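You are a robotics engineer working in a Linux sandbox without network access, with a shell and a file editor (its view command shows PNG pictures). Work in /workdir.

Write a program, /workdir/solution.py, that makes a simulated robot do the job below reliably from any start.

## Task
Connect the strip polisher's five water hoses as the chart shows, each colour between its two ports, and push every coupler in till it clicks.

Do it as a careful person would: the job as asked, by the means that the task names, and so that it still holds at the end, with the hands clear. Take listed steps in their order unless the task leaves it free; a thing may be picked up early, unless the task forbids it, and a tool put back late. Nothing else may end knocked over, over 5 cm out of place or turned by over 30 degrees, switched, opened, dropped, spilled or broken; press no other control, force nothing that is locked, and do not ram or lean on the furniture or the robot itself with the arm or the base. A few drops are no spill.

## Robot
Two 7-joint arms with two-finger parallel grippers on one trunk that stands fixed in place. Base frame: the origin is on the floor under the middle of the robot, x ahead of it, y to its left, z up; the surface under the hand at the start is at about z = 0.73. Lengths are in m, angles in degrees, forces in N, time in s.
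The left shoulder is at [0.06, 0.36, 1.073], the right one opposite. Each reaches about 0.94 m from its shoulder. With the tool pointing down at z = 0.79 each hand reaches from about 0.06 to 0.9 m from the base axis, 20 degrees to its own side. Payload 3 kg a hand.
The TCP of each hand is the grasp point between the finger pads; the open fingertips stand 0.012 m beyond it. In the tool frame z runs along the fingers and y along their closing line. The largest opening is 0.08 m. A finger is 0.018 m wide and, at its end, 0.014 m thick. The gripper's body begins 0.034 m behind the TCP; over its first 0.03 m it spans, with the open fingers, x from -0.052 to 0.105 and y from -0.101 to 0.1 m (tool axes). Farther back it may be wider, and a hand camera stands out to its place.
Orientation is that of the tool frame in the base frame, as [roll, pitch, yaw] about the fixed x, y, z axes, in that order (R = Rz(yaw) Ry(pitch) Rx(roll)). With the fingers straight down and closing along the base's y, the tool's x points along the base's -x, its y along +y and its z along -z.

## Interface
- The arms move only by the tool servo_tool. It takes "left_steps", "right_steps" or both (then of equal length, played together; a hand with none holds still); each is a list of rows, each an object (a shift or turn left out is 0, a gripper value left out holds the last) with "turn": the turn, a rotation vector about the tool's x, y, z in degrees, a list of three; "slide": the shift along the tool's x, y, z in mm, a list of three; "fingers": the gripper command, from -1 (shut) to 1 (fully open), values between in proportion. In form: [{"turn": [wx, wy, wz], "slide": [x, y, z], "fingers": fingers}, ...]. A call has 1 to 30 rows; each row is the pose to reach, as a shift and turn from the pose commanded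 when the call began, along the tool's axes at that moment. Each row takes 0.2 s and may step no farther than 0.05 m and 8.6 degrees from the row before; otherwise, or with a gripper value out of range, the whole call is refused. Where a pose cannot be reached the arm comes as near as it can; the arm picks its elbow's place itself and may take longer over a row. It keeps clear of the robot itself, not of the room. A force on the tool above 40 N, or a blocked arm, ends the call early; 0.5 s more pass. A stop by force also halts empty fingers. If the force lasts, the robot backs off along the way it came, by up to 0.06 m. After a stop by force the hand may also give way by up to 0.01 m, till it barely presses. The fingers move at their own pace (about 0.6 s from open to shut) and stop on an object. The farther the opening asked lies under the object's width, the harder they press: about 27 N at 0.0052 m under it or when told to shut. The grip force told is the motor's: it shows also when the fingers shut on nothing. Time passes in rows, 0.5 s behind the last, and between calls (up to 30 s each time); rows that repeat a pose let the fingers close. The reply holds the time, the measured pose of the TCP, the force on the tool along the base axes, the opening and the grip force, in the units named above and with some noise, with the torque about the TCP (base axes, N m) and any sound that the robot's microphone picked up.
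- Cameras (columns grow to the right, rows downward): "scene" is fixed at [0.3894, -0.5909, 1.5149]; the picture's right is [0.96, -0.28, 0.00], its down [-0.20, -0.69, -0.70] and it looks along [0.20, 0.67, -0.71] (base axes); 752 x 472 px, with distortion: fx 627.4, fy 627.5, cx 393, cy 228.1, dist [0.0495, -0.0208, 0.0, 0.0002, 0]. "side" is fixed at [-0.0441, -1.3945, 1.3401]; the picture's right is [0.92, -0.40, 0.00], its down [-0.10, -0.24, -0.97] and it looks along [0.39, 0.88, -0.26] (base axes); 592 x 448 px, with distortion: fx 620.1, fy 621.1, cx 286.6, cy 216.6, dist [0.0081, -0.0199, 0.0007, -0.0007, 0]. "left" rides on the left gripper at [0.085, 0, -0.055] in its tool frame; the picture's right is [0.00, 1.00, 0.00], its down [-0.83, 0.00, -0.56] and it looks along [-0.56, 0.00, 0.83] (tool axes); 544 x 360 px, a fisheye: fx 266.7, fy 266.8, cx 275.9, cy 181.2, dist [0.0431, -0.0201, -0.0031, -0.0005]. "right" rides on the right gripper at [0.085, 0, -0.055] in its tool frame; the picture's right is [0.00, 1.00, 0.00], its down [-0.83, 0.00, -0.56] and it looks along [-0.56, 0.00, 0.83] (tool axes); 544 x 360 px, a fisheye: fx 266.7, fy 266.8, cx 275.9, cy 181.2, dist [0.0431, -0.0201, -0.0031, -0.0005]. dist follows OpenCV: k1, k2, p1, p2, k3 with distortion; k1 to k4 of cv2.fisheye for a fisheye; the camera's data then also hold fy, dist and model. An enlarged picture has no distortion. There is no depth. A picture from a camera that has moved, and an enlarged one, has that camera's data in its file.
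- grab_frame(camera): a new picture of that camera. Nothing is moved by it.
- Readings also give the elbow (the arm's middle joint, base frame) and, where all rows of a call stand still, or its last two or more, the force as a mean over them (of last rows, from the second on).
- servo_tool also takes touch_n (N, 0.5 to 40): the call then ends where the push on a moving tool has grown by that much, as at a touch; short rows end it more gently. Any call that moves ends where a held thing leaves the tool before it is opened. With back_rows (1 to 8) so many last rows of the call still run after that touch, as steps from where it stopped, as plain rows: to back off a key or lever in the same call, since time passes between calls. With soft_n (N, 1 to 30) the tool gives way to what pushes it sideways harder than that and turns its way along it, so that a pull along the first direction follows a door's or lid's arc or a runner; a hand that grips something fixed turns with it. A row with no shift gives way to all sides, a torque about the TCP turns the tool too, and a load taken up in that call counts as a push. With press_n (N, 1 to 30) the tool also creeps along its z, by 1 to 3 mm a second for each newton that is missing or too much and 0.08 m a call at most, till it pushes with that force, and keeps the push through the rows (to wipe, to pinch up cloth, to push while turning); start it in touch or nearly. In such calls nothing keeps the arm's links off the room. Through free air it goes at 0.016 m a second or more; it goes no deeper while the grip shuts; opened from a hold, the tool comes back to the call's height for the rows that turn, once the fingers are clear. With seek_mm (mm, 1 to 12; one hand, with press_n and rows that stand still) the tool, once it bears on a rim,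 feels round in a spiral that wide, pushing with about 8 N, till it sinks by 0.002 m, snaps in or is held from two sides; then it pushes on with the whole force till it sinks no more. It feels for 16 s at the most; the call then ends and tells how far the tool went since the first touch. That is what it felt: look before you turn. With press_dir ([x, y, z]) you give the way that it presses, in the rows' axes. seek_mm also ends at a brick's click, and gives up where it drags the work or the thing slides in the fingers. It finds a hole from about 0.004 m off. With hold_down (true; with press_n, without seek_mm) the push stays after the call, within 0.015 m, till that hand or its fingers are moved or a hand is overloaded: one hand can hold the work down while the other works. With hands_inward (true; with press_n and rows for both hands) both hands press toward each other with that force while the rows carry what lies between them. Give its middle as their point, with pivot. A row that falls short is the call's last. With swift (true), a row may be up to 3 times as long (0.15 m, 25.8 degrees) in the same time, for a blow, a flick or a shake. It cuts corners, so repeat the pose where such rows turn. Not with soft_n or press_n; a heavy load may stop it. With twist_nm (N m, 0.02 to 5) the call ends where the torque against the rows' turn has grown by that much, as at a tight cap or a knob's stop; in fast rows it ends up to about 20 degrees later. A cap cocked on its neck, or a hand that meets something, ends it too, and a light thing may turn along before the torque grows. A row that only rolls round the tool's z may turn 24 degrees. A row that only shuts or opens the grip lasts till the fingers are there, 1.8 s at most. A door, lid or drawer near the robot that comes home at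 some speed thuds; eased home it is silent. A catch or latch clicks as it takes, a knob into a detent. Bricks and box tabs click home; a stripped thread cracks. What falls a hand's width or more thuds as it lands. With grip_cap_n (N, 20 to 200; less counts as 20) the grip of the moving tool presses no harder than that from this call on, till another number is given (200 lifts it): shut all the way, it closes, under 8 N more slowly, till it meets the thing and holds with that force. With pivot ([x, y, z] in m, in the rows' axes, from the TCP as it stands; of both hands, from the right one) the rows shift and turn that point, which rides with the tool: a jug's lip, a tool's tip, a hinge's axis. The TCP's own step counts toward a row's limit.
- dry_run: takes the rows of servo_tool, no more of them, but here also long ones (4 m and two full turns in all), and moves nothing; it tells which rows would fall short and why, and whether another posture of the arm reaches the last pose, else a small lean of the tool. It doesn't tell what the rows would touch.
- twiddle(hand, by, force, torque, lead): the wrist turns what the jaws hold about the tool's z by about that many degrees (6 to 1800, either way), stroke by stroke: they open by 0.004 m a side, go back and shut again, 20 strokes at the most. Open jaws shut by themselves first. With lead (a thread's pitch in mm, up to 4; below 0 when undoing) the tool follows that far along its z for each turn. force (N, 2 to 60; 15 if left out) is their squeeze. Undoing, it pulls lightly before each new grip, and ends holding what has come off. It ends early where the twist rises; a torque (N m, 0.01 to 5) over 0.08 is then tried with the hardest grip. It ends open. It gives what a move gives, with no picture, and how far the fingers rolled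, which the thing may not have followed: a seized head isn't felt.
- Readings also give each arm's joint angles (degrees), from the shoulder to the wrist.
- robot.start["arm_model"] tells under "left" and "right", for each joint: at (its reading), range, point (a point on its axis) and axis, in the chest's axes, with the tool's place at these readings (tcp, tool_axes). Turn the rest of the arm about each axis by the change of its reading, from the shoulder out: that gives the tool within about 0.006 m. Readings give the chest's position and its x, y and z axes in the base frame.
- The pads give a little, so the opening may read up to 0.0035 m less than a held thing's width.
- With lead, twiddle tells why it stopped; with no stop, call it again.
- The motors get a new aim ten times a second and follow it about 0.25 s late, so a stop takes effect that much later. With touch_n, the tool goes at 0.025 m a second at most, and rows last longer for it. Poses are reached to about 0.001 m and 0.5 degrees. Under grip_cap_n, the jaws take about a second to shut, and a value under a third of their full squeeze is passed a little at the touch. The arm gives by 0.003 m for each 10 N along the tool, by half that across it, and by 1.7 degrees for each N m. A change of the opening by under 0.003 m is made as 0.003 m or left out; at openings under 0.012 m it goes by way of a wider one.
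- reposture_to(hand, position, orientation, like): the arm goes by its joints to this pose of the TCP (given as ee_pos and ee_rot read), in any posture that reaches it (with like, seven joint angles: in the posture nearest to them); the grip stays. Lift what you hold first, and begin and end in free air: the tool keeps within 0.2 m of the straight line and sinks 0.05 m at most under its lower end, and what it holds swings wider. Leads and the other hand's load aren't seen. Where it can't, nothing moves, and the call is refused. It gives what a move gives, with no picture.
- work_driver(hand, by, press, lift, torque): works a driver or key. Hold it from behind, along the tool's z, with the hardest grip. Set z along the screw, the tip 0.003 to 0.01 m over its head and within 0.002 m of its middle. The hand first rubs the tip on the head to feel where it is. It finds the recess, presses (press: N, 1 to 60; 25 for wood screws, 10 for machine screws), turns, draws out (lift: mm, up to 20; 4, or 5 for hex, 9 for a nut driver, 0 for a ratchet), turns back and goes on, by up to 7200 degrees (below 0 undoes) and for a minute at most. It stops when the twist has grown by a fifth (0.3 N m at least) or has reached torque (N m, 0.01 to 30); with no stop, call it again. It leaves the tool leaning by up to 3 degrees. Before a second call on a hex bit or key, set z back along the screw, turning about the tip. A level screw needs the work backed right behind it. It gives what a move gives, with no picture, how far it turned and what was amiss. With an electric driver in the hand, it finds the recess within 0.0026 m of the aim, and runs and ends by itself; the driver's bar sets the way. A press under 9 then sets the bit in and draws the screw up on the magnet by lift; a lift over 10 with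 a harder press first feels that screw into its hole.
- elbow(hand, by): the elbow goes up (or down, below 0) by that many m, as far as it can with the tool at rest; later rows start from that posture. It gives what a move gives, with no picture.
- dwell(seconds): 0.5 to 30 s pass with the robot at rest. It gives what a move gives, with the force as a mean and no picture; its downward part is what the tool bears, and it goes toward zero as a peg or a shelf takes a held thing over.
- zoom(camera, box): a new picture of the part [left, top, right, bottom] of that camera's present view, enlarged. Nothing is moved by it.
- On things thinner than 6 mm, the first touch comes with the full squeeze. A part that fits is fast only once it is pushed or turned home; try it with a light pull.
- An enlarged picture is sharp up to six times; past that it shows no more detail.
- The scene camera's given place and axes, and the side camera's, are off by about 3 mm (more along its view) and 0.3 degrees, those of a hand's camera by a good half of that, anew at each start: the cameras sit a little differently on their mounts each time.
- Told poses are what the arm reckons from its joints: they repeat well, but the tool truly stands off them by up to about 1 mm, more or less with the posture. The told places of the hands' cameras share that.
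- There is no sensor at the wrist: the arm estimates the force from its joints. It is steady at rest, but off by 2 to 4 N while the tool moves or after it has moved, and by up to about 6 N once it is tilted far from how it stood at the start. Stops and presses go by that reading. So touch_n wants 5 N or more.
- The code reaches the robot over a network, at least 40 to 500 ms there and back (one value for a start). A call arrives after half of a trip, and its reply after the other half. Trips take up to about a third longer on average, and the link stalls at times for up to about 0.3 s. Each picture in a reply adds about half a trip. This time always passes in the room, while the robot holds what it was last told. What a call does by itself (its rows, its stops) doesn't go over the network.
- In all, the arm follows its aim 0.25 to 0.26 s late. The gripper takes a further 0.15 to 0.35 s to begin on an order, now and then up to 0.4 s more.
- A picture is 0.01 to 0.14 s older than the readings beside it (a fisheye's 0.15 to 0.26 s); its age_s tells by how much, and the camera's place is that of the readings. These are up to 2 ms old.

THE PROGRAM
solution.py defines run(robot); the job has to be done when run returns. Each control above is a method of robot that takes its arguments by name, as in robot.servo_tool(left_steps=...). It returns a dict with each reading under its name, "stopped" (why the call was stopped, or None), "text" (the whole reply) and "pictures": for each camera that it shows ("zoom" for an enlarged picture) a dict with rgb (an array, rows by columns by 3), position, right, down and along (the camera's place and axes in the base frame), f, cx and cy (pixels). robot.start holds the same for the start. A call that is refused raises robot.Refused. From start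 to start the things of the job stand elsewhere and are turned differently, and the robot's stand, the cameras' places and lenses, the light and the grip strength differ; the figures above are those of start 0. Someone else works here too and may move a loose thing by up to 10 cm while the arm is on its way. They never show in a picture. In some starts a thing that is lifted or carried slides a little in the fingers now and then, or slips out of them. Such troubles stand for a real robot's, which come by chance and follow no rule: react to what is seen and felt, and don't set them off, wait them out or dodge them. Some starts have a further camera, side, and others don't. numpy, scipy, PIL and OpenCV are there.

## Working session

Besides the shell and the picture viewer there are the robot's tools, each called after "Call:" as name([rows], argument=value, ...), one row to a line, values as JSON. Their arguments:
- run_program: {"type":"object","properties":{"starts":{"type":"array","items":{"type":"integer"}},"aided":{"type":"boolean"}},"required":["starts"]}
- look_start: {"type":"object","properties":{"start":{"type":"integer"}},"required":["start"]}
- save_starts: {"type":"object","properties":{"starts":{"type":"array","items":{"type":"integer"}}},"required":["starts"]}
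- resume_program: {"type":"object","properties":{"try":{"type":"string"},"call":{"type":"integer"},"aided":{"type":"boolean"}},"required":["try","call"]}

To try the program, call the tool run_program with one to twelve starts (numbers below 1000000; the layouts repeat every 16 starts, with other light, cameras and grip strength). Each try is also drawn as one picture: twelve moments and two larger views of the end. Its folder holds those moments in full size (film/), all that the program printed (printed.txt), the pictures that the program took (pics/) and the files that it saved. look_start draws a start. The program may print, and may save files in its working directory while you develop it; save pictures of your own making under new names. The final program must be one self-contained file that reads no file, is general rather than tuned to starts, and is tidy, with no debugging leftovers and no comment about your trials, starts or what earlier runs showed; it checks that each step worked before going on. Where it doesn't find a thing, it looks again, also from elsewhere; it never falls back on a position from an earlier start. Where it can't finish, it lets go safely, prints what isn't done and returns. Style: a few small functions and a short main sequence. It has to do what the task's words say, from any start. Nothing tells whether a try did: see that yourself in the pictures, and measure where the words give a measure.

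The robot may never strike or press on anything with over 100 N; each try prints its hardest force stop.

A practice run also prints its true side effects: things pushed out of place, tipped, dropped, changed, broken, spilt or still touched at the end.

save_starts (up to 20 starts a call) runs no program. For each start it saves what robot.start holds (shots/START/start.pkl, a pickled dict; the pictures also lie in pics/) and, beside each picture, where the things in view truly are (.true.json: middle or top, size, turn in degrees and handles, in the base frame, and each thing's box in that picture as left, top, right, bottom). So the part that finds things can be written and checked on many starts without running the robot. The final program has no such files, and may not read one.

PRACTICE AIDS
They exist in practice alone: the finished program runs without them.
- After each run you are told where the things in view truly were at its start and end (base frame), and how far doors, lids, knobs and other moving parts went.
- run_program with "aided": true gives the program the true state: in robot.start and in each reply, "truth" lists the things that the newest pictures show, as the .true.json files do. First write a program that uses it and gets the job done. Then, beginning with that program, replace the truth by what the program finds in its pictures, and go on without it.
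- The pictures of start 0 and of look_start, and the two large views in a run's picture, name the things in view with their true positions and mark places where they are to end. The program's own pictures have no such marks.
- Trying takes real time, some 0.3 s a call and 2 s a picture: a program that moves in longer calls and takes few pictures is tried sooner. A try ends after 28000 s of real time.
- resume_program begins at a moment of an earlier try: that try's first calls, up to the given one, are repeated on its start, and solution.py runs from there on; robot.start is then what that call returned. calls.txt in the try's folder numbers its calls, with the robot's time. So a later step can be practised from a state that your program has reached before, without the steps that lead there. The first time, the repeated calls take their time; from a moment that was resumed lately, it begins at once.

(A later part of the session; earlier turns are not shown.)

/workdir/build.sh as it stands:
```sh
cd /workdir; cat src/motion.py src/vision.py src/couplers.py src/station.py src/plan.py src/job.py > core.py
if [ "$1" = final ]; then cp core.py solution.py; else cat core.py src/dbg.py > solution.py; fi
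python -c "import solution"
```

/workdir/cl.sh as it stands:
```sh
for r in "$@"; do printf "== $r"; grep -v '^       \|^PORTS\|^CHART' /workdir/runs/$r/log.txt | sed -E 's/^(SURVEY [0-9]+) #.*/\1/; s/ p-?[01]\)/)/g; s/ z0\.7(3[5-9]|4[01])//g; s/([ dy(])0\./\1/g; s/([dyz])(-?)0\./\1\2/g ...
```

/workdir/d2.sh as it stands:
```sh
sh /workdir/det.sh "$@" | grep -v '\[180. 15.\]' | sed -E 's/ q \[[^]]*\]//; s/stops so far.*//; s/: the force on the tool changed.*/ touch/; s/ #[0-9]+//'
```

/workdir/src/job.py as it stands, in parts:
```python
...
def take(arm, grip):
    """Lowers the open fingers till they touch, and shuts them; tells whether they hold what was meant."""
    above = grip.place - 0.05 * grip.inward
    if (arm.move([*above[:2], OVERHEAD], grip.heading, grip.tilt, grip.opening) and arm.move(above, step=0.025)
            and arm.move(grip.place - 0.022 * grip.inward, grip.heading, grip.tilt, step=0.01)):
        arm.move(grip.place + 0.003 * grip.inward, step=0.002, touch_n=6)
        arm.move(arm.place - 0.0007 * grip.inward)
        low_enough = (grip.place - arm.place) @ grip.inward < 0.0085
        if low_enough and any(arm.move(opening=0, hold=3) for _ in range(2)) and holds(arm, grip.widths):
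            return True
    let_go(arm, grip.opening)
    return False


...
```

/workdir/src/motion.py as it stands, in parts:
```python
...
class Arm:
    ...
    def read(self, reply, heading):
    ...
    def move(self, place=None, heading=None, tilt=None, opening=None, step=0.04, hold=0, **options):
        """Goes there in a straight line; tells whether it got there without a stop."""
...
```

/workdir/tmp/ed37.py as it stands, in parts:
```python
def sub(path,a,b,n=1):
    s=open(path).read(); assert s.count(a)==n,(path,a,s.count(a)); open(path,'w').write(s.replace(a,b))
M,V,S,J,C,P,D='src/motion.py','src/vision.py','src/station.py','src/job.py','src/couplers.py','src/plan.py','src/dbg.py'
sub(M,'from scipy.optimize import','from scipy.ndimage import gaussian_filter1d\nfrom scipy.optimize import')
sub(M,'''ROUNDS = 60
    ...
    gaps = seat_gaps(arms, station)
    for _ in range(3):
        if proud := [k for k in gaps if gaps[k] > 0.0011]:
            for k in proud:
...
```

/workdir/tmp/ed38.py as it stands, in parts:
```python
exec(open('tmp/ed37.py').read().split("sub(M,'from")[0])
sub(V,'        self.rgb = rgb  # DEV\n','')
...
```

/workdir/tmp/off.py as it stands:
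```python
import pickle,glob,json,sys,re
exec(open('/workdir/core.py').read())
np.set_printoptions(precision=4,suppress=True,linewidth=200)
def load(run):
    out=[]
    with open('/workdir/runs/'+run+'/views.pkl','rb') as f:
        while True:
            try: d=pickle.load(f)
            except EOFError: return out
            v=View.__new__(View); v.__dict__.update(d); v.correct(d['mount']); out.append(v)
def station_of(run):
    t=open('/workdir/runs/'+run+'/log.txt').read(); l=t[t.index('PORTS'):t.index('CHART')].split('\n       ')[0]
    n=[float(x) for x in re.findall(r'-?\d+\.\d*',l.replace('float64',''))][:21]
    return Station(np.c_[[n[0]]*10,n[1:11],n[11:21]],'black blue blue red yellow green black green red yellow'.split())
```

Call:
run_program(starts=[97,98,100,101,103,104,105,106,108,109,110,111])

```text
start 97: the program ran to its end; ended at 1007 s after 506 calls; force stops 0; side effects: none; picture: runs/038_start97/film.png
truly, at the start (base frame, m): blue hose middle [0.659, 0.238, 0.734]; blue coupler middle [0.664, 0.395, 0.738], turned -5.0 degrees; blue coupler middle [0.653, 0.081, 0.738], turned -4.0 degrees; yellow hose middle [0.672, 0.151, 0.734]; yellow coupler middle [0.699, 0.423, 0.738], turned -13.0 degrees; yellow coupler middle [0.643, -0.119, 0.738], turned -12.0 degrees; red hose middle [0.588, 0.086, 0.734]; red coupler middle [0.6, 0.338, 0.738], turned -7.0 degrees; red coupler middle [0.577, -0.166, 0.738], turned -3.0 degrees; black hose middle [0.609, 0.172, 0.736]; black coupler middle [0.65, 0.45, 0.738], turned -3.0 degrees; black coupler middle [0.547, -0.103, 0.738], turned 170.0 degrees; green hose middle [0.537, -0.036, 0.734]; green coupler middle [0.553, 0.146, 0.738], turned -6.0 degrees;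 green coupler middle [0.522, -0.218, 0.738], turned -8.0 degrees
truly, at the end (base frame, m): blue hose middle [0.632, 0.343, 0.774]; blue coupler middle [0.716, 0.386, 0.782], turned 70.0 degrees; blue coupler middle [0.716, 0.296, 0.782], turned -91.0 degrees; yellow hose middle [0.611, 0.016, 0.758]; yellow coupler middle [0.716, 0.208, 0.782], turned -90.0 degrees; yellow coupler middle [0.716, -0.165, 0.782], turned -91.0 degrees; red hose middle [0.618, 0.083, 0.757]; red coupler middle [0.716, 0.252, 0.782], turned 18.0 degrees; red coupler middle [0.716, -0.079, 0.782], turned -114.0 degrees; black hose middle [0.608, 0.261, 0.755]; black coupler middle [0.716, 0.454, 0.782], turned -132.0 degrees; black coupler middle [0.716, 0.068, 0.772], turned 131.0 degrees; green hose middle [0.623, 0.085, 0.771]; green coupler middle [0.716, 0.164, 0.782], turned -89.0 degrees; green coupler middle [0.716, 0.006, 0.782], turned 156.0 degrees; slotted rail middle [0.483, 0.72, 0.742], turned -89.0 degrees
END 1006.5 10

start 98: the program ran to its end; ended at 1208 s after 537 calls; force stops 0; side effects: none; picture: runs/038_start98/film.png
truly, at the start (base frame, m): blue hose middle [0.657, 0.201, 0.734]; blue coupler middle [0.657, 0.358, 0.738], turned -7.0 degrees; blue coupler middle [0.656, 0.043, 0.738], turned -6.0 degrees; yellow hose middle [0.676, 0.067, 0.734]; yellow coupler middle [0.694, 0.338, 0.738], turned -8.0 degrees; yellow coupler middle [0.654, -0.204, 0.738], turned -12.0 degrees; red hose middle [0.548, 0.035, 0.736]; red coupler middle [0.588, 0.283, 0.738], turned -3.0 degrees; red coupler middle [0.489, -0.21, 0.738], turned -9.0 degrees; black hose middle [0.608, 0.169, 0.734]; black coupler middle [0.569, 0.448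, 0.738], turned 8.0 degrees; black coupler middle [0.619, -0.113, 0.738], turned -3.0 degrees; green hose middle [0.542, 0.028, 0.734]; green coupler middle [0.5, 0.205, 0.738], turned 8.0 degrees; green coupler middle [0.593, -0.147, 0.738], turned 15.0 degrees
truly, at the end (base frame, m): blue hose middle [0.632, 0.343, 0.774]; blue coupler middle [0.716, 0.386, 0.782], turned -88.0 degrees; blue coupler middle [0.716, 0.296, 0.782], turned -93.0 degrees; yellow hose middle [0.615, 0.023, 0.753]; yellow coupler middle [0.716, 0.208, 0.782], turned -75.0 degrees; yellow coupler middle [0.716, -0.164, 0.782], turned 162.0 degrees; red hose middle [0.616, 0.085, 0.76]; red coupler middle [0.716, 0.252, 0.782], turned 74.0 degrees; red coupler middle [0.716, -0.079, 0.782], turned 164.0 degrees; black hose middle [0.609, 0.265, 0.758]; black coupler middle [0.716, 0.454, 0.782], turned 91.0 degrees; black coupler middle [0.716, 0.069, 0.772], turned 89.0 degrees; green hose middle [0.623, 0.084, 0.771]; green coupler middle [0.716, 0.164, 0.782], turned -106.0 degrees; green coupler middle [0.716, 0.006, 0.782], turned -149.0 degrees; slotted rail middle [0.483, 0.72, 0.742], turned -89.0 degrees
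END 1207.5 10

start 100: the program ran to its end; ended at 876 s after 440 calls; force stops 0; side effects: none; picture: runs/038_start100/film.png
truly, at the start (base frame, m): blue hose middle [0.627, 0.218, 0.734]; blue coupler middle [0.639, 0.375, 0.738], turned -6.0 degrees; blue coupler middle [0.619, 0.06, 0.738], turned -3.0 degrees; yellow hose middle [0.595, 0.128, 0.734]; yellow coupler middle [0.599, 0.401, 0.738], turned -6.0 degrees; yellow coupler middle [0.588, -0.144, 0.738], turned -4.0 degrees; red hose middle [0.485, 0.065, 0.734]; red coupler middle [0.537, 0.313, 0.738], turned -6.0 degrees; red coupler middle [0.435, -0.182, 0.738], turned 0.0 degrees; black hose middle [0.519, 0.062, 0.737]; black coupler middle [0.478, 0.341, 0.738], turned -167.0 degrees; black coupler middle [0.552, -0.219, 0.738], turned 6.0 degrees; green hose middle [0.443, 0.0, 0.736]; green coupler middle [0.416, 0.18, 0.738], turned -175.0 degrees; green coupler middle [0.509, -0.167, 0.738], turned 27.0 degrees
truly, at the end (base frame, m): blue hose middle [0.582, 0.342, 0.772]; blue coupler middle [0.666, 0.386, 0.782], turned 36.0 degrees; blue coupler middle [0.666, 0.296, 0.782], turned -177.0 degrees; yellow hose middle [0.568, 0.034, 0.754]; yellow coupler middle [0.666, 0.208, 0.782], turned -83.0 degrees; yellow coupler middle [0.666, -0.164, 0.782], turned 144.0 degrees; red hose middle [0.572, 0.097, 0.758]; red coupler middle [0.666, 0.252, 0.782], turned -77.0 degrees; red coupler middle [0.666, -0.079, 0.782], turned -138.0 degrees; black hose middle [0.586, 0.228, 0.767]; black coupler middle [0.666, 0.453, 0.782], turned 97.0 degrees; black coupler middle [0.666, 0.068, 0.772], turned -89.0 degrees; green hose middle [0.582, 0.101, 0.763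]; green coupler middle [0.666, 0.164, 0.782], turned -90.0 degrees; green coupler middle [0.666, 0.005, 0.782], turned -91.0 degrees; slotted rail middle [0.433, 0.72, 0.742], turned -89.0 degrees
END 875.8 10

start 101: the program ran to its end; ended at 2005 s after 951 calls; force stops 0; side effects: none; picture: runs/038_start101/film.png
truly, at the start (base frame, m): blue hose middle [0.653, 0.276, 0.734]; blue coupler middle [0.652, 0.433, 0.738], turned -7.0 degrees; blue coupler middle [0.653, 0.118, 0.738], turned -6.0 degrees; yellow hose middle [0.571, 0.209, 0.734]; yellow coupler middle [0.563, 0.481, 0.738], turned -5.0 degrees; yellow coupler middle [0.576, -0.063, 0.738], turned -4.0 degrees; red hose middle [0.529, 0.235, 0.734]; red coupler middle [0.52, 0.487, 0.738], turned -1.0 degrees; red coupler middle [0.537, -0.018, 0.738], turned 0.0 degrees; black hose middle [0.468, 0.177, 0.734]; black coupler middle [0.435, 0.457, 0.738], turned -1.0 degrees; black coupler middle [0.503, -0.104, 0.738], turned 5.0 degrees; green hose middle [0.464, 0.163, 0.737]; green coupler middle [0.544, 0.326, 0.739], turned -129.0 degrees; green coupler middle [0.42, -0.012, 0.738], turned 2.0 degrees
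truly, at the end (base frame, m): blue hose middle [0.581, 0.438, 0.776]; blue coupler middle [0.666, 0.486, 0.782], turned -89.0 degrees; blue coupler middle [0.666, 0.396, 0.782], turned -90.0 degrees; yellow hose middle [0.568, 0.129, 0.753]; yellow coupler middle [0.666, 0.308, 0.781], turned -25.0 degrees; yellow coupler middle [0.666, -0.065, 0.782], turned 160.0 degrees; red hose middle [0.572, 0.191, 0.762]; red coupler middle [0.666, 0.352, 0.782], turned 51.0 degrees; red coupler middle [0.666, 0.021, 0.782], turned -179.0 degrees; black hose middle [0.557, 0.359, 0.755]; black coupler middle [0.666, 0.554, 0.782], turned 103.0 degrees; black coupler middle [0.666, 0.168, 0.772], turned 168.0 degrees; green hose middle [0.579, 0.179, 0.763]; green coupler middle [0.666, 0.264, 0.781], turned -90.0 degrees; green coupler middle [0.666, 0.105, 0.782], turned -89.0 degrees; slotted rail middle [0.433, 0.82, 0.742], turned -89.0 degrees
END 2004.9 10

start 103: the program ran to its end; ended at 1440 s after 614 calls; force stops 0; side effects: none; picture: runs/038_start103/film.png
truly, at the start (base frame, m): blue hose middle [0.749, 0.24, 0.734]; blue coupler middle [0.753, 0.397, 0.738], turned -8.0 degrees; blue coupler middle [0.744, 0.082, 0.738], turned -8.0 degrees; yellow hose middle [0.711, 0.162, 0.734]; yellow coupler middle [0.713, 0.435, 0.738], turned -7.0 degrees; yellow coupler middle [0.706, -0.11, 0.738], turned -7.0 degrees; red hose middle [0.644, 0.056, 0.734]; red coupler middle [0.637, 0.309, 0.738], turned 3.0 degrees; red coupler middle [0.648, -0.197, 0.738], turned 6.0 degrees; black hose middle [0.596, 0.065, 0.735]; black coupler middle [0.595, 0.347, 0.738], turned 1.0 degrees; black coupler middle [0.61, -0.218, 0.738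], turned 12.0 degrees; green hose middle [0.582, 0.208, 0.735]; green coupler middle [0.546, 0.387, 0.738], turned 17.0 degrees; green coupler middle [0.588, 0.027, 0.739], turned -109.0 degrees
truly, at the end (base frame, m): blue hose middle [0.682, 0.343, 0.775]; blue coupler middle [0.766, 0.387, 0.782], turned 20.0 degrees; blue coupler middle [0.766, 0.296, 0.782], turned -85.0 degrees; yellow hose middle [0.664, 0.023, 0.753]; yellow coupler middle [0.766, 0.208, 0.781], turned -9.0 degrees; yellow coupler middle [0.766, -0.164, 0.782], turned -143.0 degrees; red hose middle [0.666, 0.085, 0.76]; red coupler middle [0.766, 0.252, 0.782], turned -69.0 degrees; red coupler middle [0.766, -0.079, 0.782], turned 169.0 degrees; black hose middle [0.656, 0.264, 0.755]; black coupler middle [0.766, 0.454, 0.782], turned -90.0 degrees; black coupler middle [0.766, 0.069, 0.772], turned -91.0 degrees; green hose middle [0.673, 0.084, 0.771]; green coupler middle [0.766, 0.164, 0.782], turned -24.0 degrees; green coupler middle [0.766, 0.006, 0.782], turned 138.0 degrees; slotted rail middle [0.533, 0.72, 0.742], turned -89.0 degrees
END 1440.2 10

start 104: the program ran to its end; ended at 1067 s after 550 calls; force stops 0; side effects: none; picture: runs/038_start104/film.png
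truly, at the start (base frame, m): blue hose middle [0.616, 0.106, 0.734]; blue coupler middle [0.601, 0.263, 0.738], turned 5.0 degrees; blue coupler middle [0.619, -0.052, 0.738], turned 0.0 degrees; yellow hose middle [0.597, 0.078, 0.734]; yellow coupler middle [0.586, 0.351, 0.738], turned -2.0 degrees; yellow coupler middle [0.613, -0.194, 0.738], turned -1.0 degrees; red hose middle [0.525, 0.072, 0.734]; red coupler middle [0.53, 0.324, 0.738], turned -4.0 degrees; red coupler middle [0.518, -0.18, 0.738], turned -3.0 degrees; black hose middle [0.434, 0.08, 0.734]; black coupler middle [0.426, 0.362, 0.738], turned -4.0 degrees; black coupler middle [0.442, -0.203, 0.738], turned -3.0 degrees; green hose middle [0.461, 0.081, 0.734]; green coupler middle [0.46, 0.263, 0.738], turned -4.0 degrees; green coupler middle [0.464, -0.102, 0.738], turned -6.0 degrees
truly, at the end (base frame, m): blue hose middle [0.582, 0.343, 0.774]; blue coupler middle [0.666, 0.387, 0.781], turned 48.0 degrees; blue coupler middle [0.666, 0.296, 0.782], turned 50.0 degrees; yellow hose middle [0.564, 0.022, 0.755]; yellow coupler middle [0.666, 0.208, 0.782], turned -68.0 degrees; yellow coupler middle [0.666, -0.165, 0.782], turned -125.0 degrees; red hose middle [0.566, 0.085, 0.761]; red coupler middle [0.666, 0.252, 0.782], turned -93.0 degrees; red coupler middle [0.666, -0.08, 0.782], turned 119.0 degrees; black hose middle [0.556, 0.259, 0.76]; black coupler middle [0.666, 0.454, 0.782], turned -97.0 degrees; black coupler middle [0.666, 0.069, 0.772], turned 0.0 degrees; green hose middle [0.575, 0.083, 0.766]; green coupler middle [0.666, 0.164, 0.782], turned -74.0 degrees; green coupler middle [0.666, 0.005, 0.782], turned 135.0 degrees; slotted rail middle [0.433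, 0.72, 0.742], turned -89.0 degrees
END 1067.0 10

start 105: the program ran to its end; ended at 1052 s after 487 calls; force stops 0; side effects: none; picture: runs/038_start105/film.png
truly, at the start (base frame, m): blue hose middle [0.68, 0.161, 0.738]; blue coupler middle [0.714, 0.314, 0.738], turned 169.0 degrees; blue coupler middle [0.647, 0.006, 0.738], turned -15.0 degrees; yellow hose middle [0.667, 0.121, 0.734]; yellow coupler middle [0.692, 0.391, 0.738], turned -14.0 degrees; yellow coupler middle [0.644, -0.15, 0.738], turned -12.0 degrees; red hose middle [0.591, 0.069, 0.734]; red coupler middle [0.583, 0.322, 0.738], turned -1.0 degrees; red coupler middle [0.597, -0.183, 0.738], turned 0.0 degrees; black hose middle [0.505, 0.111, 0.734]; black coupler middle [0.478, 0.392, 0.738], turned 0.0 degrees; black coupler middle [0.532, -0.171, 0.738], turned 1.0 degrees; green hose middle [0.481, 0.074, 0.734]; green coupler middle [0.469, 0.256, 0.738], turned -1.0 degrees; green coupler middle [0.495, -0.108, 0.738], turned -2.0 degrees
truly, at the end (base frame, m): blue hose middle [0.632, 0.342, 0.776]; blue coupler middle [0.716, 0.386, 0.782], turned 89.0 degrees; blue coupler middle [0.716, 0.296, 0.782], turned 90.0 degrees; yellow hose middle [0.615, 0.022, 0.755]; yellow coupler middle [0.716, 0.208, 0.782], turned -70.0 degrees; yellow coupler middle [0.716, -0.165, 0.782], turned -161.0 degrees; red hose middle [0.616, 0.085, 0.761]; red coupler middle [0.716, 0.252, 0.782], turned -91.0 degrees; red coupler middle [0.716, -0.08, 0.782], turned -140.0 degrees; black hose middle [0.607, 0.259, 0.76]; black coupler middle [0.716, 0.454, 0.782], turned -106.0 degrees; black coupler middle [0.716, 0.068, 0.772], turned 14.0 degrees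; green hose middle [0.625, 0.083, 0.766]; green coupler middle [0.716, 0.164, 0.782], turned -70.0 degrees; green coupler middle [0.716, 0.005, 0.782], turned -110.0 degrees; slotted rail middle [0.483, 0.72, 0.742], turned -89.0 degrees
END 1051.8 10

start 106: the program ran to its end; ended at 896 s after 440 calls; force stops 0; side effects: none; picture: runs/038_start106/film.png
truly, at the start (base frame, m): blue hose middle [0.684, 0.322, 0.734]; blue coupler middle [0.668, 0.479, 0.738], turned -1.0 degrees; blue coupler middle [0.699, 0.165, 0.738], turned -1.0 degrees; yellow hose middle [0.643, 0.164, 0.734]; yellow coupler middle [0.618, 0.436, 0.738], turned -2.0 degrees; yellow coupler middle [0.664, -0.107, 0.738], turned -1.0 degrees; red hose middle [0.586, 0.215, 0.734]; red coupler middle [0.577, 0.468, 0.738], turned -1.0 degrees; red coupler middle [0.592, -0.037, 0.738], turned 0.0 degrees; black hose middle [0.515, 0.116, 0.734]; black coupler middle [0.544, 0.397, 0.738], turned -7.0 degrees; black coupler middle [0.482, -0.165, 0.738], turned -6.0 degrees; green hose middle [0.49, 0.184, 0.734]; green coupler middle [0.509, 0.365, 0.738], turned -6.0 degrees; green coupler middle [0.469, 0.003, 0.738], turned -9.0 degrees
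truly, at the end (base frame, m): blue hose middle [0.631, 0.393, 0.775]; blue coupler middle [0.716, 0.436, 0.782], turned -59.0 degrees; blue coupler middle [0.715, 0.346, 0.782], turned -48.0 degrees; yellow hose middle [0.614, 0.072, 0.754]; yellow coupler middle [0.716, 0.258, 0.782], turned -89.0 degrees; yellow coupler middle [0.716, -0.115, 0.782], turned 112.0 degrees; red hose middle [0.616, 0.135, 0.761]; red coupler middle [0.716, 0.302, 0.782], turned -63.0 degrees; red coupler middle [0.716, -0.03, 0.782], turned 143.0 degrees; black hose middle [0.606, 0.308, 0.76]; black coupler middle [0.716, 0.504, 0.782], turned -149.0 degrees; black coupler middle [0.716, 0.118, 0.772], turned -34.0 degrees; green hose middle [0.625, 0.133, 0.766]; green coupler middle [0.716, 0.214, 0.782], turned -90.0 degrees; green coupler middle [0.716, 0.055, 0.782], turned -145.0 degrees; slotted rail middle [0.483, 0.77, 0.742], turned -89.0 degrees
END 896.2 10

start 108: the program ran to its end; ended at 1141 s after 572 calls; force stops 0; side effects: none; picture: runs/038_start108/film.png
truly, at the start (base frame, m): blue hose middle [0.684, 0.259, 0.734]; blue coupler middle [0.67, 0.416, 0.738], turned -2.0 degrees; blue coupler middle [0.697, 0.102, 0.738], turned -1.0 degrees; yellow hose middle [0.643, 0.16, 0.734]; yellow coupler middle [0.63, 0.432, 0.738], turned 2.0 degrees; yellow coupler middle [0.64, -0.112, 0.738], turned -3.0 degrees; red hose middle [0.587, 0.079, 0.734]; red coupler middle [0.594, 0.332, 0.738], turned -3.0 degrees; red coupler middle [0.578, -0.173, 0.738], turned -3.0 degrees; black hose middle [0.615, 0.228, 0.735]; black coupler middle [0.582, 0.507, 0.738], turned 3.0 degrees; black coupler middle [0.694, -0.037, 0.739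], turned -60.0 degrees; green hose middle [0.486, 0.167, 0.734]; green coupler middle [0.475, 0.349, 0.738], turned -1.0 degrees; green coupler middle [0.5, -0.015, 0.738], turned -2.0 degrees
truly, at the end (base frame, m): blue hose middle [0.634, 0.384, 0.77]; blue coupler middle [0.716, 0.437, 0.782], turned 137.0 degrees; blue coupler middle [0.716, 0.346, 0.781], turned 156.0 degrees; yellow hose middle [0.614, 0.072, 0.755]; yellow coupler middle [0.716, 0.258, 0.782], turned -63.0 degrees; yellow coupler middle [0.716, -0.114, 0.782], turned 126.0 degrees; red hose middle [0.615, 0.136, 0.761]; red coupler middle [0.716, 0.302, 0.782], turned -51.0 degrees; red coupler middle [0.716, -0.029, 0.782], turned 127.0 degrees; black hose middle [0.609, 0.301, 0.765]; black coupler middle [0.716, 0.504, 0.782], turned -88.0 degrees; black coupler middle [0.716, 0.118, 0.772], turned -90.0 degrees; green hose middle [0.624, 0.133, 0.767]; green coupler middle [0.716, 0.214, 0.782], turned 112.0 degrees; green coupler middle [0.716, 0.055, 0.782], turned -165.0 degrees; slotted rail middle [0.483, 0.77, 0.742], turned -89.0 degrees
END 1140.5 10

start 109: the program ran to its end; ended at 926 s after 442 calls; force stops 0; side effects: none; picture: runs/038_start109/film.png
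truly, at the start (base frame, m): blue hose middle [0.689, 0.218, 0.734]; blue coupler middle [0.681, 0.375, 0.738], turned -1.0 degrees; blue coupler middle [0.707, 0.061, 0.738], turned 8.0 degrees; yellow hose middle [0.644, 0.065, 0.734]; yellow coupler middle [0.638, 0.338, 0.738], turned -3.0 degrees; yellow coupler middle [0.649, -0.207, 0.738], turned -1.0 degrees; red hose middle [0.609, 0.112, 0.734]; red coupler middle [0.594, 0.363, 0.738], turned 5.0 degrees; red coupler middle [0.587, -0.138, 0.738], turned -12.0 degrees; black hose middle [0.542, 0.187, 0.734]; black coupler middle [0.552, 0.469, 0.738], turned -8.0 degrees; black coupler middle [0.532, -0.096, 0.738], turned -7.0 degrees; green hose middle [0.482, 0.083, 0.734]; green coupler middle [0.489, 0.266, 0.738], turned -6.0 degrees; green coupler middle [0.478, -0.099, 0.738], turned -8.0 degrees
truly, at the end (base frame, m): blue hose middle [0.632, 0.343, 0.776]; blue coupler middle [0.716, 0.387, 0.782], turned -56.0 degrees; blue coupler middle [0.716, 0.296, 0.782], turned -65.0 degrees; yellow hose middle [0.614, 0.022, 0.755]; yellow coupler middle [0.716, 0.208, 0.782], turned -76.0 degrees; yellow coupler middle [0.716, -0.164, 0.782], turned -150.0 degrees; red hose middle [0.616, 0.086, 0.761]; red coupler middle [0.716, 0.252, 0.782], turned -62.0 degrees; red coupler middle [0.716, -0.079, 0.782], turned 170.0 degrees; black hose middle [0.606, 0.258, 0.76]; black coupler middle [0.716, 0.454, 0.782], turned -108.0 degrees; black coupler middle [0.716, 0.069, 0.772], turned 35.0 degrees; green hose middle [0.625, 0.083, 0.767]; green coupler middle [0.716, 0.164, 0.782], turned 89.0 degrees; green coupler middle [0.716, 0.005, 0.782], turned 90.0 degrees; slotted rail middle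 [0.483, 0.72, 0.742], turned -89.0 degrees
END 926.1 10

start 110: the program ran to its end; ended at 992 s after 416 calls; force stops 0; side effects: none; picture: runs/038_start110/film.png
truly, at the start (base frame, m): blue hose middle [0.674, 0.266, 0.734]; blue coupler middle [0.673, 0.424, 0.738], turned -6.0 degrees; blue coupler middle [0.675, 0.109, 0.738], turned -6.0 degrees; yellow hose middle [0.627, 0.071, 0.734]; yellow coupler middle [0.616, 0.343, 0.738], turned -5.0 degrees; yellow coupler middle [0.635, -0.201, 0.738], turned -4.0 degrees; red hose middle [0.579, 0.142, 0.734]; red coupler middle [0.572, 0.394, 0.738], turned -2.0 degrees; red coupler middle [0.583, -0.11, 0.738], turned -1.0 degrees; black hose middle [0.545, 0.203, 0.734]; black coupler middle [0.551, 0.485, 0.738], turned -7.0 degrees; black coupler middle [0.539, -0.08, 0.738], turned -6.0 degrees; green hose middle [0.491, 0.095, 0.734]; green coupler middle [0.509, 0.277, 0.738], turned -10.0 degrees; green coupler middle [0.477, -0.087, 0.738], turned -11.0 degrees
truly, at the end (base frame, m): blue hose middle [0.632, 0.343, 0.775]; blue coupler middle [0.716, 0.387, 0.782], turned -27.0 degrees; blue coupler middle [0.716, 0.296, 0.782], turned -11.0 degrees; yellow hose middle [0.615, 0.022, 0.754]; yellow coupler middle [0.716, 0.208, 0.782], turned 44.0 degrees; yellow coupler middle [0.716, -0.165, 0.782], turned 173.0 degrees; red hose middle [0.615, 0.085, 0.761]; red coupler middle [0.716, 0.252, 0.782], turned -97.0 degrees; red coupler middle [0.716, -0.079, 0.782], turned 165.0 degrees; black hose middle [0.606, 0.259, 0.76]; black coupler middle [0.716, 0.454, 0.782], turned -102.0 degrees; black coupler middle [0.716, 0.069, 0.772], turned -1.0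 degrees; green hose middle [0.625, 0.083, 0.765]; green coupler middle [0.716, 0.164, 0.782], turned -86.0 degrees; green coupler middle [0.716, 0.005, 0.782], turned 117.0 degrees; slotted rail middle [0.483, 0.72, 0.742], turned -89.0 degrees
END 992.3 10

start 111: the program ran to its end; ended at 1308 s after 597 calls; force stops 0; side effects: none; picture: runs/038_start111/film.png
truly, at the start (base frame, m): blue hose middle [0.746, 0.271, 0.734]; blue coupler middle [0.747, 0.428, 0.738], turned -4.0 degrees; blue coupler middle [0.755, 0.113, 0.738], turned 1.0 degrees; yellow hose middle [0.715, 0.164, 0.735]; yellow coupler middle [0.663, 0.431, 0.739], turned -73.0 degrees; yellow coupler middle [0.74, -0.107, 0.738], turned 4.0 degrees; red hose middle [0.674, 0.25, 0.734]; red coupler middle [0.617, 0.495, 0.738], turned 10.0 degrees; red coupler middle [0.698, 0.0, 0.738], turned -1.0 degrees; black hose middle [0.641, 0.258, 0.737]; black coupler middle [0.72, 0.528, 0.738], turned 160.0 degrees; black coupler middle [0.613, -0.017, 0.738], turned 10.0 degrees; green hose middle [0.604, 0.067, 0.736]; green coupler middle [0.608, 0.249, 0.738], turned 159.0 degrees; green coupler middle [0.599, -0.115, 0.738], turned 6.0 degrees
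truly, at the end (base frame, m): blue hose middle [0.682, 0.392, 0.774]; blue coupler middle [0.766, 0.436, 0.782], turned -71.0 degrees; blue coupler middle [0.766, 0.346, 0.782], turned -94.0 degrees; yellow hose middle [0.663, 0.07, 0.756]; yellow coupler middle [0.766, 0.257, 0.782], turned -87.0 degrees; yellow coupler middle [0.766, -0.115, 0.782], turned -171.0 degrees; red hose middle [0.667, 0.139, 0.757]; red coupler middle [0.766, 0.302, 0.782], turned -58.0 degrees; red coupler middle [0.766, -0.03, 0.782], turned 146.0 degrees; black hose middle [0.665, 0.303, 0.756]; black coupler middle [0.766, 0.504, 0.782], turned 91.0 degrees; black coupler middle [0.766, 0.118, 0.772], turned 91.0 degrees; green hose middle [0.674, 0.133, 0.772]; green coupler middle [0.766, 0.214, 0.782], turned 89.0 degrees; green coupler middle [0.766, 0.055, 0.782], turned 90.0 degrees; slotted rail middle [0.533, 0.77, 0.742], turned -89.0 degrees
END 1307.5 10
```

```bash
cd /workdir && cp -r src old/src_038 && sh cl.sh 038_start97 038_start98 038_start100 038_start103 038_start104 038_start105 038_start106 038_start108 038_start109 038_start110 038_start111 | grep -E '==|SNAG|POP|THUD|False|FORCE|HAUL|SWEEP|SHORT|LOST|NONE|CAUGHT| no|fail|REF|AGAIN' | cut -c1-220; sh cl.sh 038_start101
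```

```text
== 038_start97
1 red d151 y-163 h265 COV86 S8 OK1 THUD 139.1
17 SWEEP blk d269 y064 z742
== 038_start98
== 038_start100
== 038_start103
1 red d132 y-195 h270 COV213 S no red d131 y-194 h270 COV212 E D -7,-36
17 blk d145 y548 h81 S11 OK1 SEAT 3:0.8 4:1.1 AGAIN 4 S6 SEAT 3:0.8 4:1.1 AGAIN 4 S6 SEAT 3:0.8 4:1.0 END 1440.2 [0, 1, 2, 3, 4, 5, 6, 7, 8, 9]
== 038_start104
11 red d211 y278 h85 S no red d211 y278 h85 E D -43,-20
== 038_start105
== 038_start106
== 038_start108
13 grn d265 y-021 h253 COV126 S no grn d265 y-021 h253 COV139 E D -61,-44
18 blk d051 y537 h99 r-56 E SHORTl SHORTl D 85,0
== 038_start109
== 038_start110
== 038_start111
10 blue d163 y213 h269 COV50 S no blue d163 y218 h267 COV53 E D -35,-16
== 038_start101
0 ASIDE blue d025 y121 h270 r-76 E D 127,24
1 red d141 y-015 h272 S8 OK1
2 yel d102 y-060 h271 r1 E D 22,-32
3 yel d123 y-091 h270 S10 OK1
4 ASIDE red d152 y441 h89 E D 40,-68
5 ASIDE yel d106 y391 h80 r9 E D 34,-40
6 blue d052 y429 h61 r-30 E D 52,60
7 blue d106 y493 h67 S8 OK1
8 blue d174 y263 z747 h269 p3 S7 OK1
9 ASIDE grn d135 y328 h53 COV73 E D 53,32
10 yel d210 y372 h81 p-2 COV123 S no yel d209 y373 h82 COV123 E D -61,-20
11 yel d147 y360 h72 COV114 E D -7,-36
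12 ASIDE grn d119 y315 h42 COV36 E D -13,-15
13 ASIDE grn d106 y302 h42 E D 98,96
14 yel d219 y360 h69 p-3 S no yel d220 y359 h70 p-2 E D -40,-12
15 yel d180 y349 h66 S13 OK1
16 red d243 y376 h98 S14 OK1
17 grn d228 y112 h232 S12 OK1
18 grn d073 y409 z742 h76 p-11 r-22 COV288 E POP 1114.1 SNAG d126 y391 z763 SNAG d141 y384 z813 Dfail 115,-48 SEAT [2] 1:0.8
19 blue d080 y313 h314 r3 COV239 E no Dfail 96,88
20 blue d085 y315 h316 r9 COV277 Hd153 y433 h230 no Dfail 2,95
21 blue d084 y315 h316 r9 COV278 S6 SNAG d095 y332 z798 SNAG d096 y333 z797
22
23 blue d105 y323 z742 h308 p-6 s1.05 COV232 S no Dfail 79,88
24 blue d095 y320 h313 p-3 COV266 S14 SNAG d106 y334 z797 SNAG d109 y335 z797
25 HAUL blue Hd131 y359 h120 D -16,10
26 grn d115 y400 h86 r-8 E D 69,-32
27 grn d151 y392 h107 p-6 S6 OK3
28 blue d221 y352 h259 S6 OK1
29 ASIDE blk d261 y455 h95 E D -61,100
30 blk d192 y-004 h271 S11 OK1
31 blk d197 y622 h86 S10 OK1 SEAT 1:1.5 3:3.7 4:1.3 AGAIN 1 S4 AGAIN 3 S5 AGAIN 4 S5 SEAT 3:0.8 4:0.9 END 2004.9 [0, 1, 2, 3, 4, 5, 6, 7, 8, 9]
```

```bash
cd /workdir && cat tmp/map.py | head -30; sh cl.sh 038_start97; python tmp/map.py 3 038_start97@0:6:1
```

```text
# map.py run [cols] [rounds a:b] [grain]
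exec(open('/workdir/tmp/off.py').read())
def maps(run,sl,g):
    V=[v for v in load(run) if v.tag=='survey']; st=station_of(run); ims=[]
    X,Y=np.meshgrid(np.arange(st.face+.03,st.face-.36,-g),np.arange(st.middle+.44,st.middle-.44,-g),indexing='ij'); P=np.dstack([X,Y,X*0+.74])
    prs=[(V[i],V[i+1]) for i in range(len(V)-1) if V[i].side=='left' and V[i+1].side=='right']
    for i,(a,b) in list(enumerate(prs))[sl]:
        im=np.where((Y>st.middle)[...,None],a.colours(P)/a.grey,b.colours(P)/b.grey)
        im=np.clip(im*140,0,255).astype(np.uint8)[:,:,::-1].copy(); im[-1]=0; im[:,-1]=0
        cv2.putText(im,f'{run[4:]} {i}',(3,im.shape[0]-5),0,.45,(0,255,255),1); ims.append(im)
    return ims
cols=int(sys.argv[1]); g=.88*cols/1380; ims=[]
for a in sys.argv[2:]:
    run,_,s=a.partition('@'); ims+=maps(run,slice(*[int(x) if x else None for x in s.split(':')]) if s else slice(None),g)
H=min(i.shape[0] for i in ims); W=min(i.shape[1] for i in ims); ims=[i[:H,:W] for i in ims]
while len(ims)%cols: ims.append(ims[0]*0)
cv2.imwrite('/workdir/tmp/a.png',np.vstack([np.hstack(ims[i:i+cols]) for i in range(0,len(ims),cols)]))
== 038_start97
0 ASIDE yel d085 y-117 h264 r-24 E D 67,-72
1 red d151 y-163 h265 COV86 S8 OK1 THUD 139.1
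2 ASIDE blk d181 y-101 h264 E D 23,-76
3 yel d156 y-224 h261 S9 OK1
4 ASIDE red d126 y335 h82 E D 82,-32
5 ASIDE blk d093 y371 h79 r-4 E D 27,84
6 ASIDE yel d041 y275 h61 r-41 E D 67,-28
7 blue d064 y392 h88 r-36 E D 60,12
8 blue d121 y404 z748 h98 S5 OK1
9 ASIDE yel d115 y259 h61 E D -11,-40
10 blue d131 y155 h278 p-2 COV45 S11 OK1
11 yel d114 y227 h61 S7 OK1
12 red d209 y305 h94 S9 OK1
13 grn d206 y-216 h264 S9 OK1
14 grn d250 y229 h112 S8 OK1
15 blk d130 y440 h102 S9 OK1
16
17 SWEEP blk d269 y064 z742
18 blk d191 y-043 h253 S10 OK2 SEAT END 1006.5 [0, 1, 2, 3, 4, 5, 6, 7, 8, 9]
```

View /workdir/tmp/a.png

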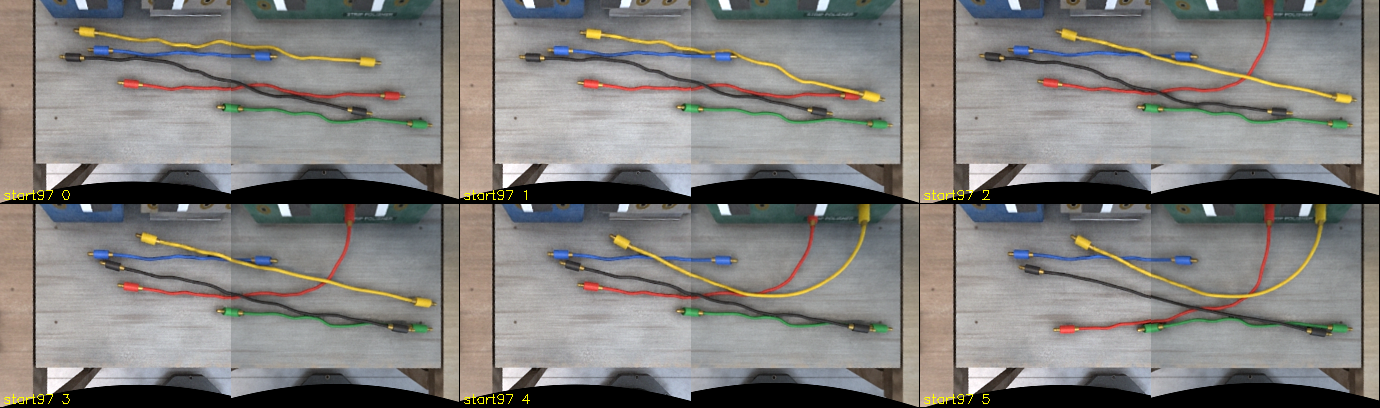

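```bash
cd /workdir && for n in 265 358; do grep -B4 -A3 "FORCE#$n" runs/033_start83/log.txt | sed -E 's/ +/ /g; s/\[ /[/g; s/([ [-])0\./\1./g; s/ q \[[^]]*\]//' | cut -c1-230; echo; done; grep -c FORCE runs/0{24,25,33,38}_*/log.txt | grep -v ':0'; grep -h "^  S[0-9]" runs/0{25,33,38}_*/log.txt | sort | uniq -c | sort -k2.2n | tr '\n' ' '
```

```text
 I l red (d0.157 y0.400 z0.738 h68 p0) r33 
 l #262 604.5 [.519 .394 .91 ] [68. 35.] err [.2 . .4] -.4 .1 F [.4 -.1 -1.1] w .0242 
 l #263 606.2 [.519 .394 .795] [68. 35.] err [.2 -.2 -.5] .3 -.0 F [.1 -.9 1.2] w .0242 
 l #264 607.6 [.519 .394 .767] [68. 35.] err [-. .1 .5] -.1 .1 F [1. 1.6 1.8] w .0242 
 FORCE#265
 l #265 611.0 [.519 .394 .742] [68. 35.] err [-. -.1 1.9] .0 -.1 F [2.6 .9 .6] w .0242 touch_n stopped in row 13 (left hand): the force on the tool passed its limit at 40 N (the reading stops so far: 1, the hardest at 40 N
 l #266 611.9 [.519 .394 .745] [68. 35.] err [-.1 -.1 -.7] .0 .0 F [2.4 .9 .7] w .0242 stops so far: 1, the hardest at 40 N
 l #267 613.5 [.519 .394 .744] [68. 35.] err [. -.3 1.2] .0 .0 F [2.8 .9 .6] w .0152 stops so far: 1, the hardest at 40 N

 rock [0, 0, 4] [.6634 .2635 .7932] [-23.4 3. 5.6] .0149 None
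 rock [0, 0, -4] [.6634 .2636 .793 ] [-23. 3.4 5.1] .0152 None
 l #356 838.7 [.663 .264 .793] [-. 31.] err [-.3 .6 .2] -.8 1.2 F [-5.7 -1.5 -3.7] w .0149 seek_mm press_n the left tool went since the first touch: [-.0003, .0006, .0001] stops so far: 1, the hardest at 40 N
 rock [0, -8, 0] [.663 .2638 .7946] [-25.3 2.8 -.6] .0149 None
 FORCE#358
 rock [0, 8, 0] [.6637 .2642 .7959] [-2.7 .9 -.3] .0149 stopped in row 7 (left hand): the force on the tool passed its limit at 40 N (the readings are from after the stop); the commanded pose is now the measured one
 rock [0, 0, 4] [.6638 .2641 .7958] [-24.9 .3 2.9] .0149 None
 rock [0, 0, -4] [.6638 .2641 .7957] [-23.3 -.3 4. ] .0149 None

runs/024_start51/log.txt:2
runs/024_start55/log.txt:1
runs/025_start73/log.txt:1
runs/033_start83/log.txt:2
      1   S4       3   S16      13   S15      16   S12      18   S14      23   S11      23   S6      26   S13      27   S5      34   S7      40   S10      69   S8      79   S9 
```

```bash
cd /workdir && grep -h -B4 -E "^  S1[3-6]" runs/038_*/log.txt | sed -E 's/ +/ /g; s/\[ /[/g; s/([ [-])0\./\1./g; s/ q \[[^]]*\]//; s/: the force on the tool changed.*/ touch/' | grep -v '^--' | awk 'NR%5==2||NR%5==0{printf "%s%s",$0,(NR%5==0?"\n":"")}' | cut -c1-170 | head -24; for r in runs/0{33,38}_*; do printf "%s: " ${r:5}; grep -h "^  S[0-9]" $r/log.txt | tr -d ' S' | tr '\n' ' '; echo; done
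```

```text
 l #290 586.1 [.49 .265 .742] [84. 35.] err [-.2 . 8.7] -.5 -.3 F [1.7 -.3 1.9] w .0238 touch_n stopped in row 11 (left hand) touch S14
 l #344 696.1 [.5 .283 .742] [110. 35.] err [. .2 9.5] -.1 .0 F [.5 -2.5 .7] w .0235 touch_n stopped in row 10 (left hand) touch S15
 l #429 922.3 [.495 .343 .743] [66. 35.] err [.4 .4 8.1] .0 -.1 F [-.2 .1 .6] w .0242 touch_n stopped in row 12 (left hand) touch S13
 l #456 983.4 [.436 .369 .742] [98. 35.] err [.1 .1 8.9] .0 .0 F [.1 .3 -1. ] w .0238 touch_n stopped in row 11 (left hand) touch S14
 l #651 1389.5 [.578 .325 .745] [313. 32.] err [1.4 .4 8.6] -.4 .1 F [3.1 -1.8 5.1] w .024 touch_n stopped in row 12 (left hand) touch S14
 l #270 647.7 [.646 .163 .744] [276. 35.] err [.9 .6 8.2] .1 .0 F [-.2 .8 2.3] w .0245 touch_n stopped in row 12 (left hand) touch S13
 l #429 1030.2 [.563 .253 .742] [107. 35.] err [-. -.3 10.1] .0 .0 F [-.4 -1.4 1.3] w .0238 touch_n stopped in row 10 (left hand) touch S15
 r #403 789.7 [.466 -.088 .742] [261. 35.] err [.8 -. 8.8] .0 -.0 F [1.4 -.2 3. ] w .0238 touch_n stopped in row 11 (right hand) touch S13
 l #430 843.9 [.444 .235 .743] [106. 35.] err [.4 -.1 8.4] -.0 -.0 F [.5 1.4 .7] w .0241 touch_n stopped in row 12 (left hand) touch S13
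 l #288 577.4 [.519 .316 .743] [79. 35.] err [.9 -.3 7.5] .1 .0 F [-.3 1.1 2.6] w .0238 touch_n stopped in row 12 (left hand) touch S13
 l #258 528.4 [.586 .212 .742] [274. 35.] err [.5 .4 9.4] -.1 -.1 F [-5. .2 4.3] w .0244 touch_n stopped in row 11 (left hand) touch S14
 l #265 550.4 [.552 .26 .742] [77. 35.] err [1.2 .2 8.3] -.1 -.0 F [-.6 .6 2.3] w .0241 touch_n stopped in row 12 (left hand) touch S13
 l #344 723.2 [.554 .259 .743] [87. 35.] err [.8 .1 7.9] -.0 -.1 F [. 2.1 1.4] w .0241 touch_n stopped in row 12 (left hand) touch S13
 r #105 220.6 [.657 -.029 .741] [267. 35.] err [-.1 -.5 9.9] .0 .0 F [.8 .8 2.9] w .0243 touch_n stopped in row 9 (right hand) touch S15
033_start80: 10 9 5 16 12 8 9 7 10 8 
033_start81: 15 10 5 14 15 9 9 10 10 10 
033_start82: 7 8 11 13 8 9 8 14 8 10 
033_start83: 8 8 15 13 12 8 9 12 7 11 8 
033_start85: 8 7 9 5 7 5 14 8 9 12 10 10 
033_start86: 13 9 9 13 8 11 8 5 9 9 
033_start88: 8 10 9 6 9 12 15 13 12 11 
033_start89: 7 7 6 10 15 8 9 13 6 9 9 
033_start91: 15 9 9 13 9 13 14 9 12 9 
033_start92: 11 10 7 5 9 14 14 14 11 8 
033_start93: 9 8 9 13 9 6 9 13 10 11 
033_start95: 6 8 6 9 5 8 8 9 7 9 
038_start100: 8 5 6 5 7 14 12 15 9 9 
038_start101: 8 10 8 7 13 14 12 6 14 6 6 11 10 4 5 5 
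038_start103: 9 8 9 13 9 8 5 15 9 11 6 6 
038_start104: 8 8 9 12 8 8 13 13 10 11 
038_start105: 8 8 8 11 7 7 9 11 11 9 
038_start106: 10 7 8 11 8 13 6 8 8 10 
038_start108: 9 8 10 14 9 6 8 9 10 8 
038_start109: 9 9 8 5 8 13 10 13 12 10 
038_start110: 8 7 8 12 9 5 8 7 10 9 
038_start111: 15 9 5 7 7 8 10 8 9 11 
038_start97: 8 9 5 11 7 9 9 8 9 10 
038_start98: 8 7 6 12 8 5 8 9 9 11 
```

```bash
cd /workdir && python - <<'E'
exec(open('tmp/ed37.py').read().split("sub(M,'from")[0])
sub(J,'''        arm.move(grip.place + 0.003 * grip.inward, step=0.002, touch_n=6)
        arm.move(arm.place - 0.0007 * grip.inward)
''','''        arm.move(grip.place + 0.003 * grip.inward, step=0.002, touch_n=6)
        if (grip.place - arm.place) @ grip.inward > 0.0025:  # the hand gives way after a touch
            arm.move(grip.place, step=0.001, touch_n=6)
        arm.move(arm.place - 0.0007 * grip.inward)
''')
sub(J,'''    for _ in range(3):
        if proud := [k for k in gaps if gaps[k] > 0.0011]:''','''    for allowed in (0.0011, 0.0015, 0.0015):
        if proud := [k for k in gaps if gaps[k] > allowed]:''')
E
sh build.sh
```

```text
(no output)
```

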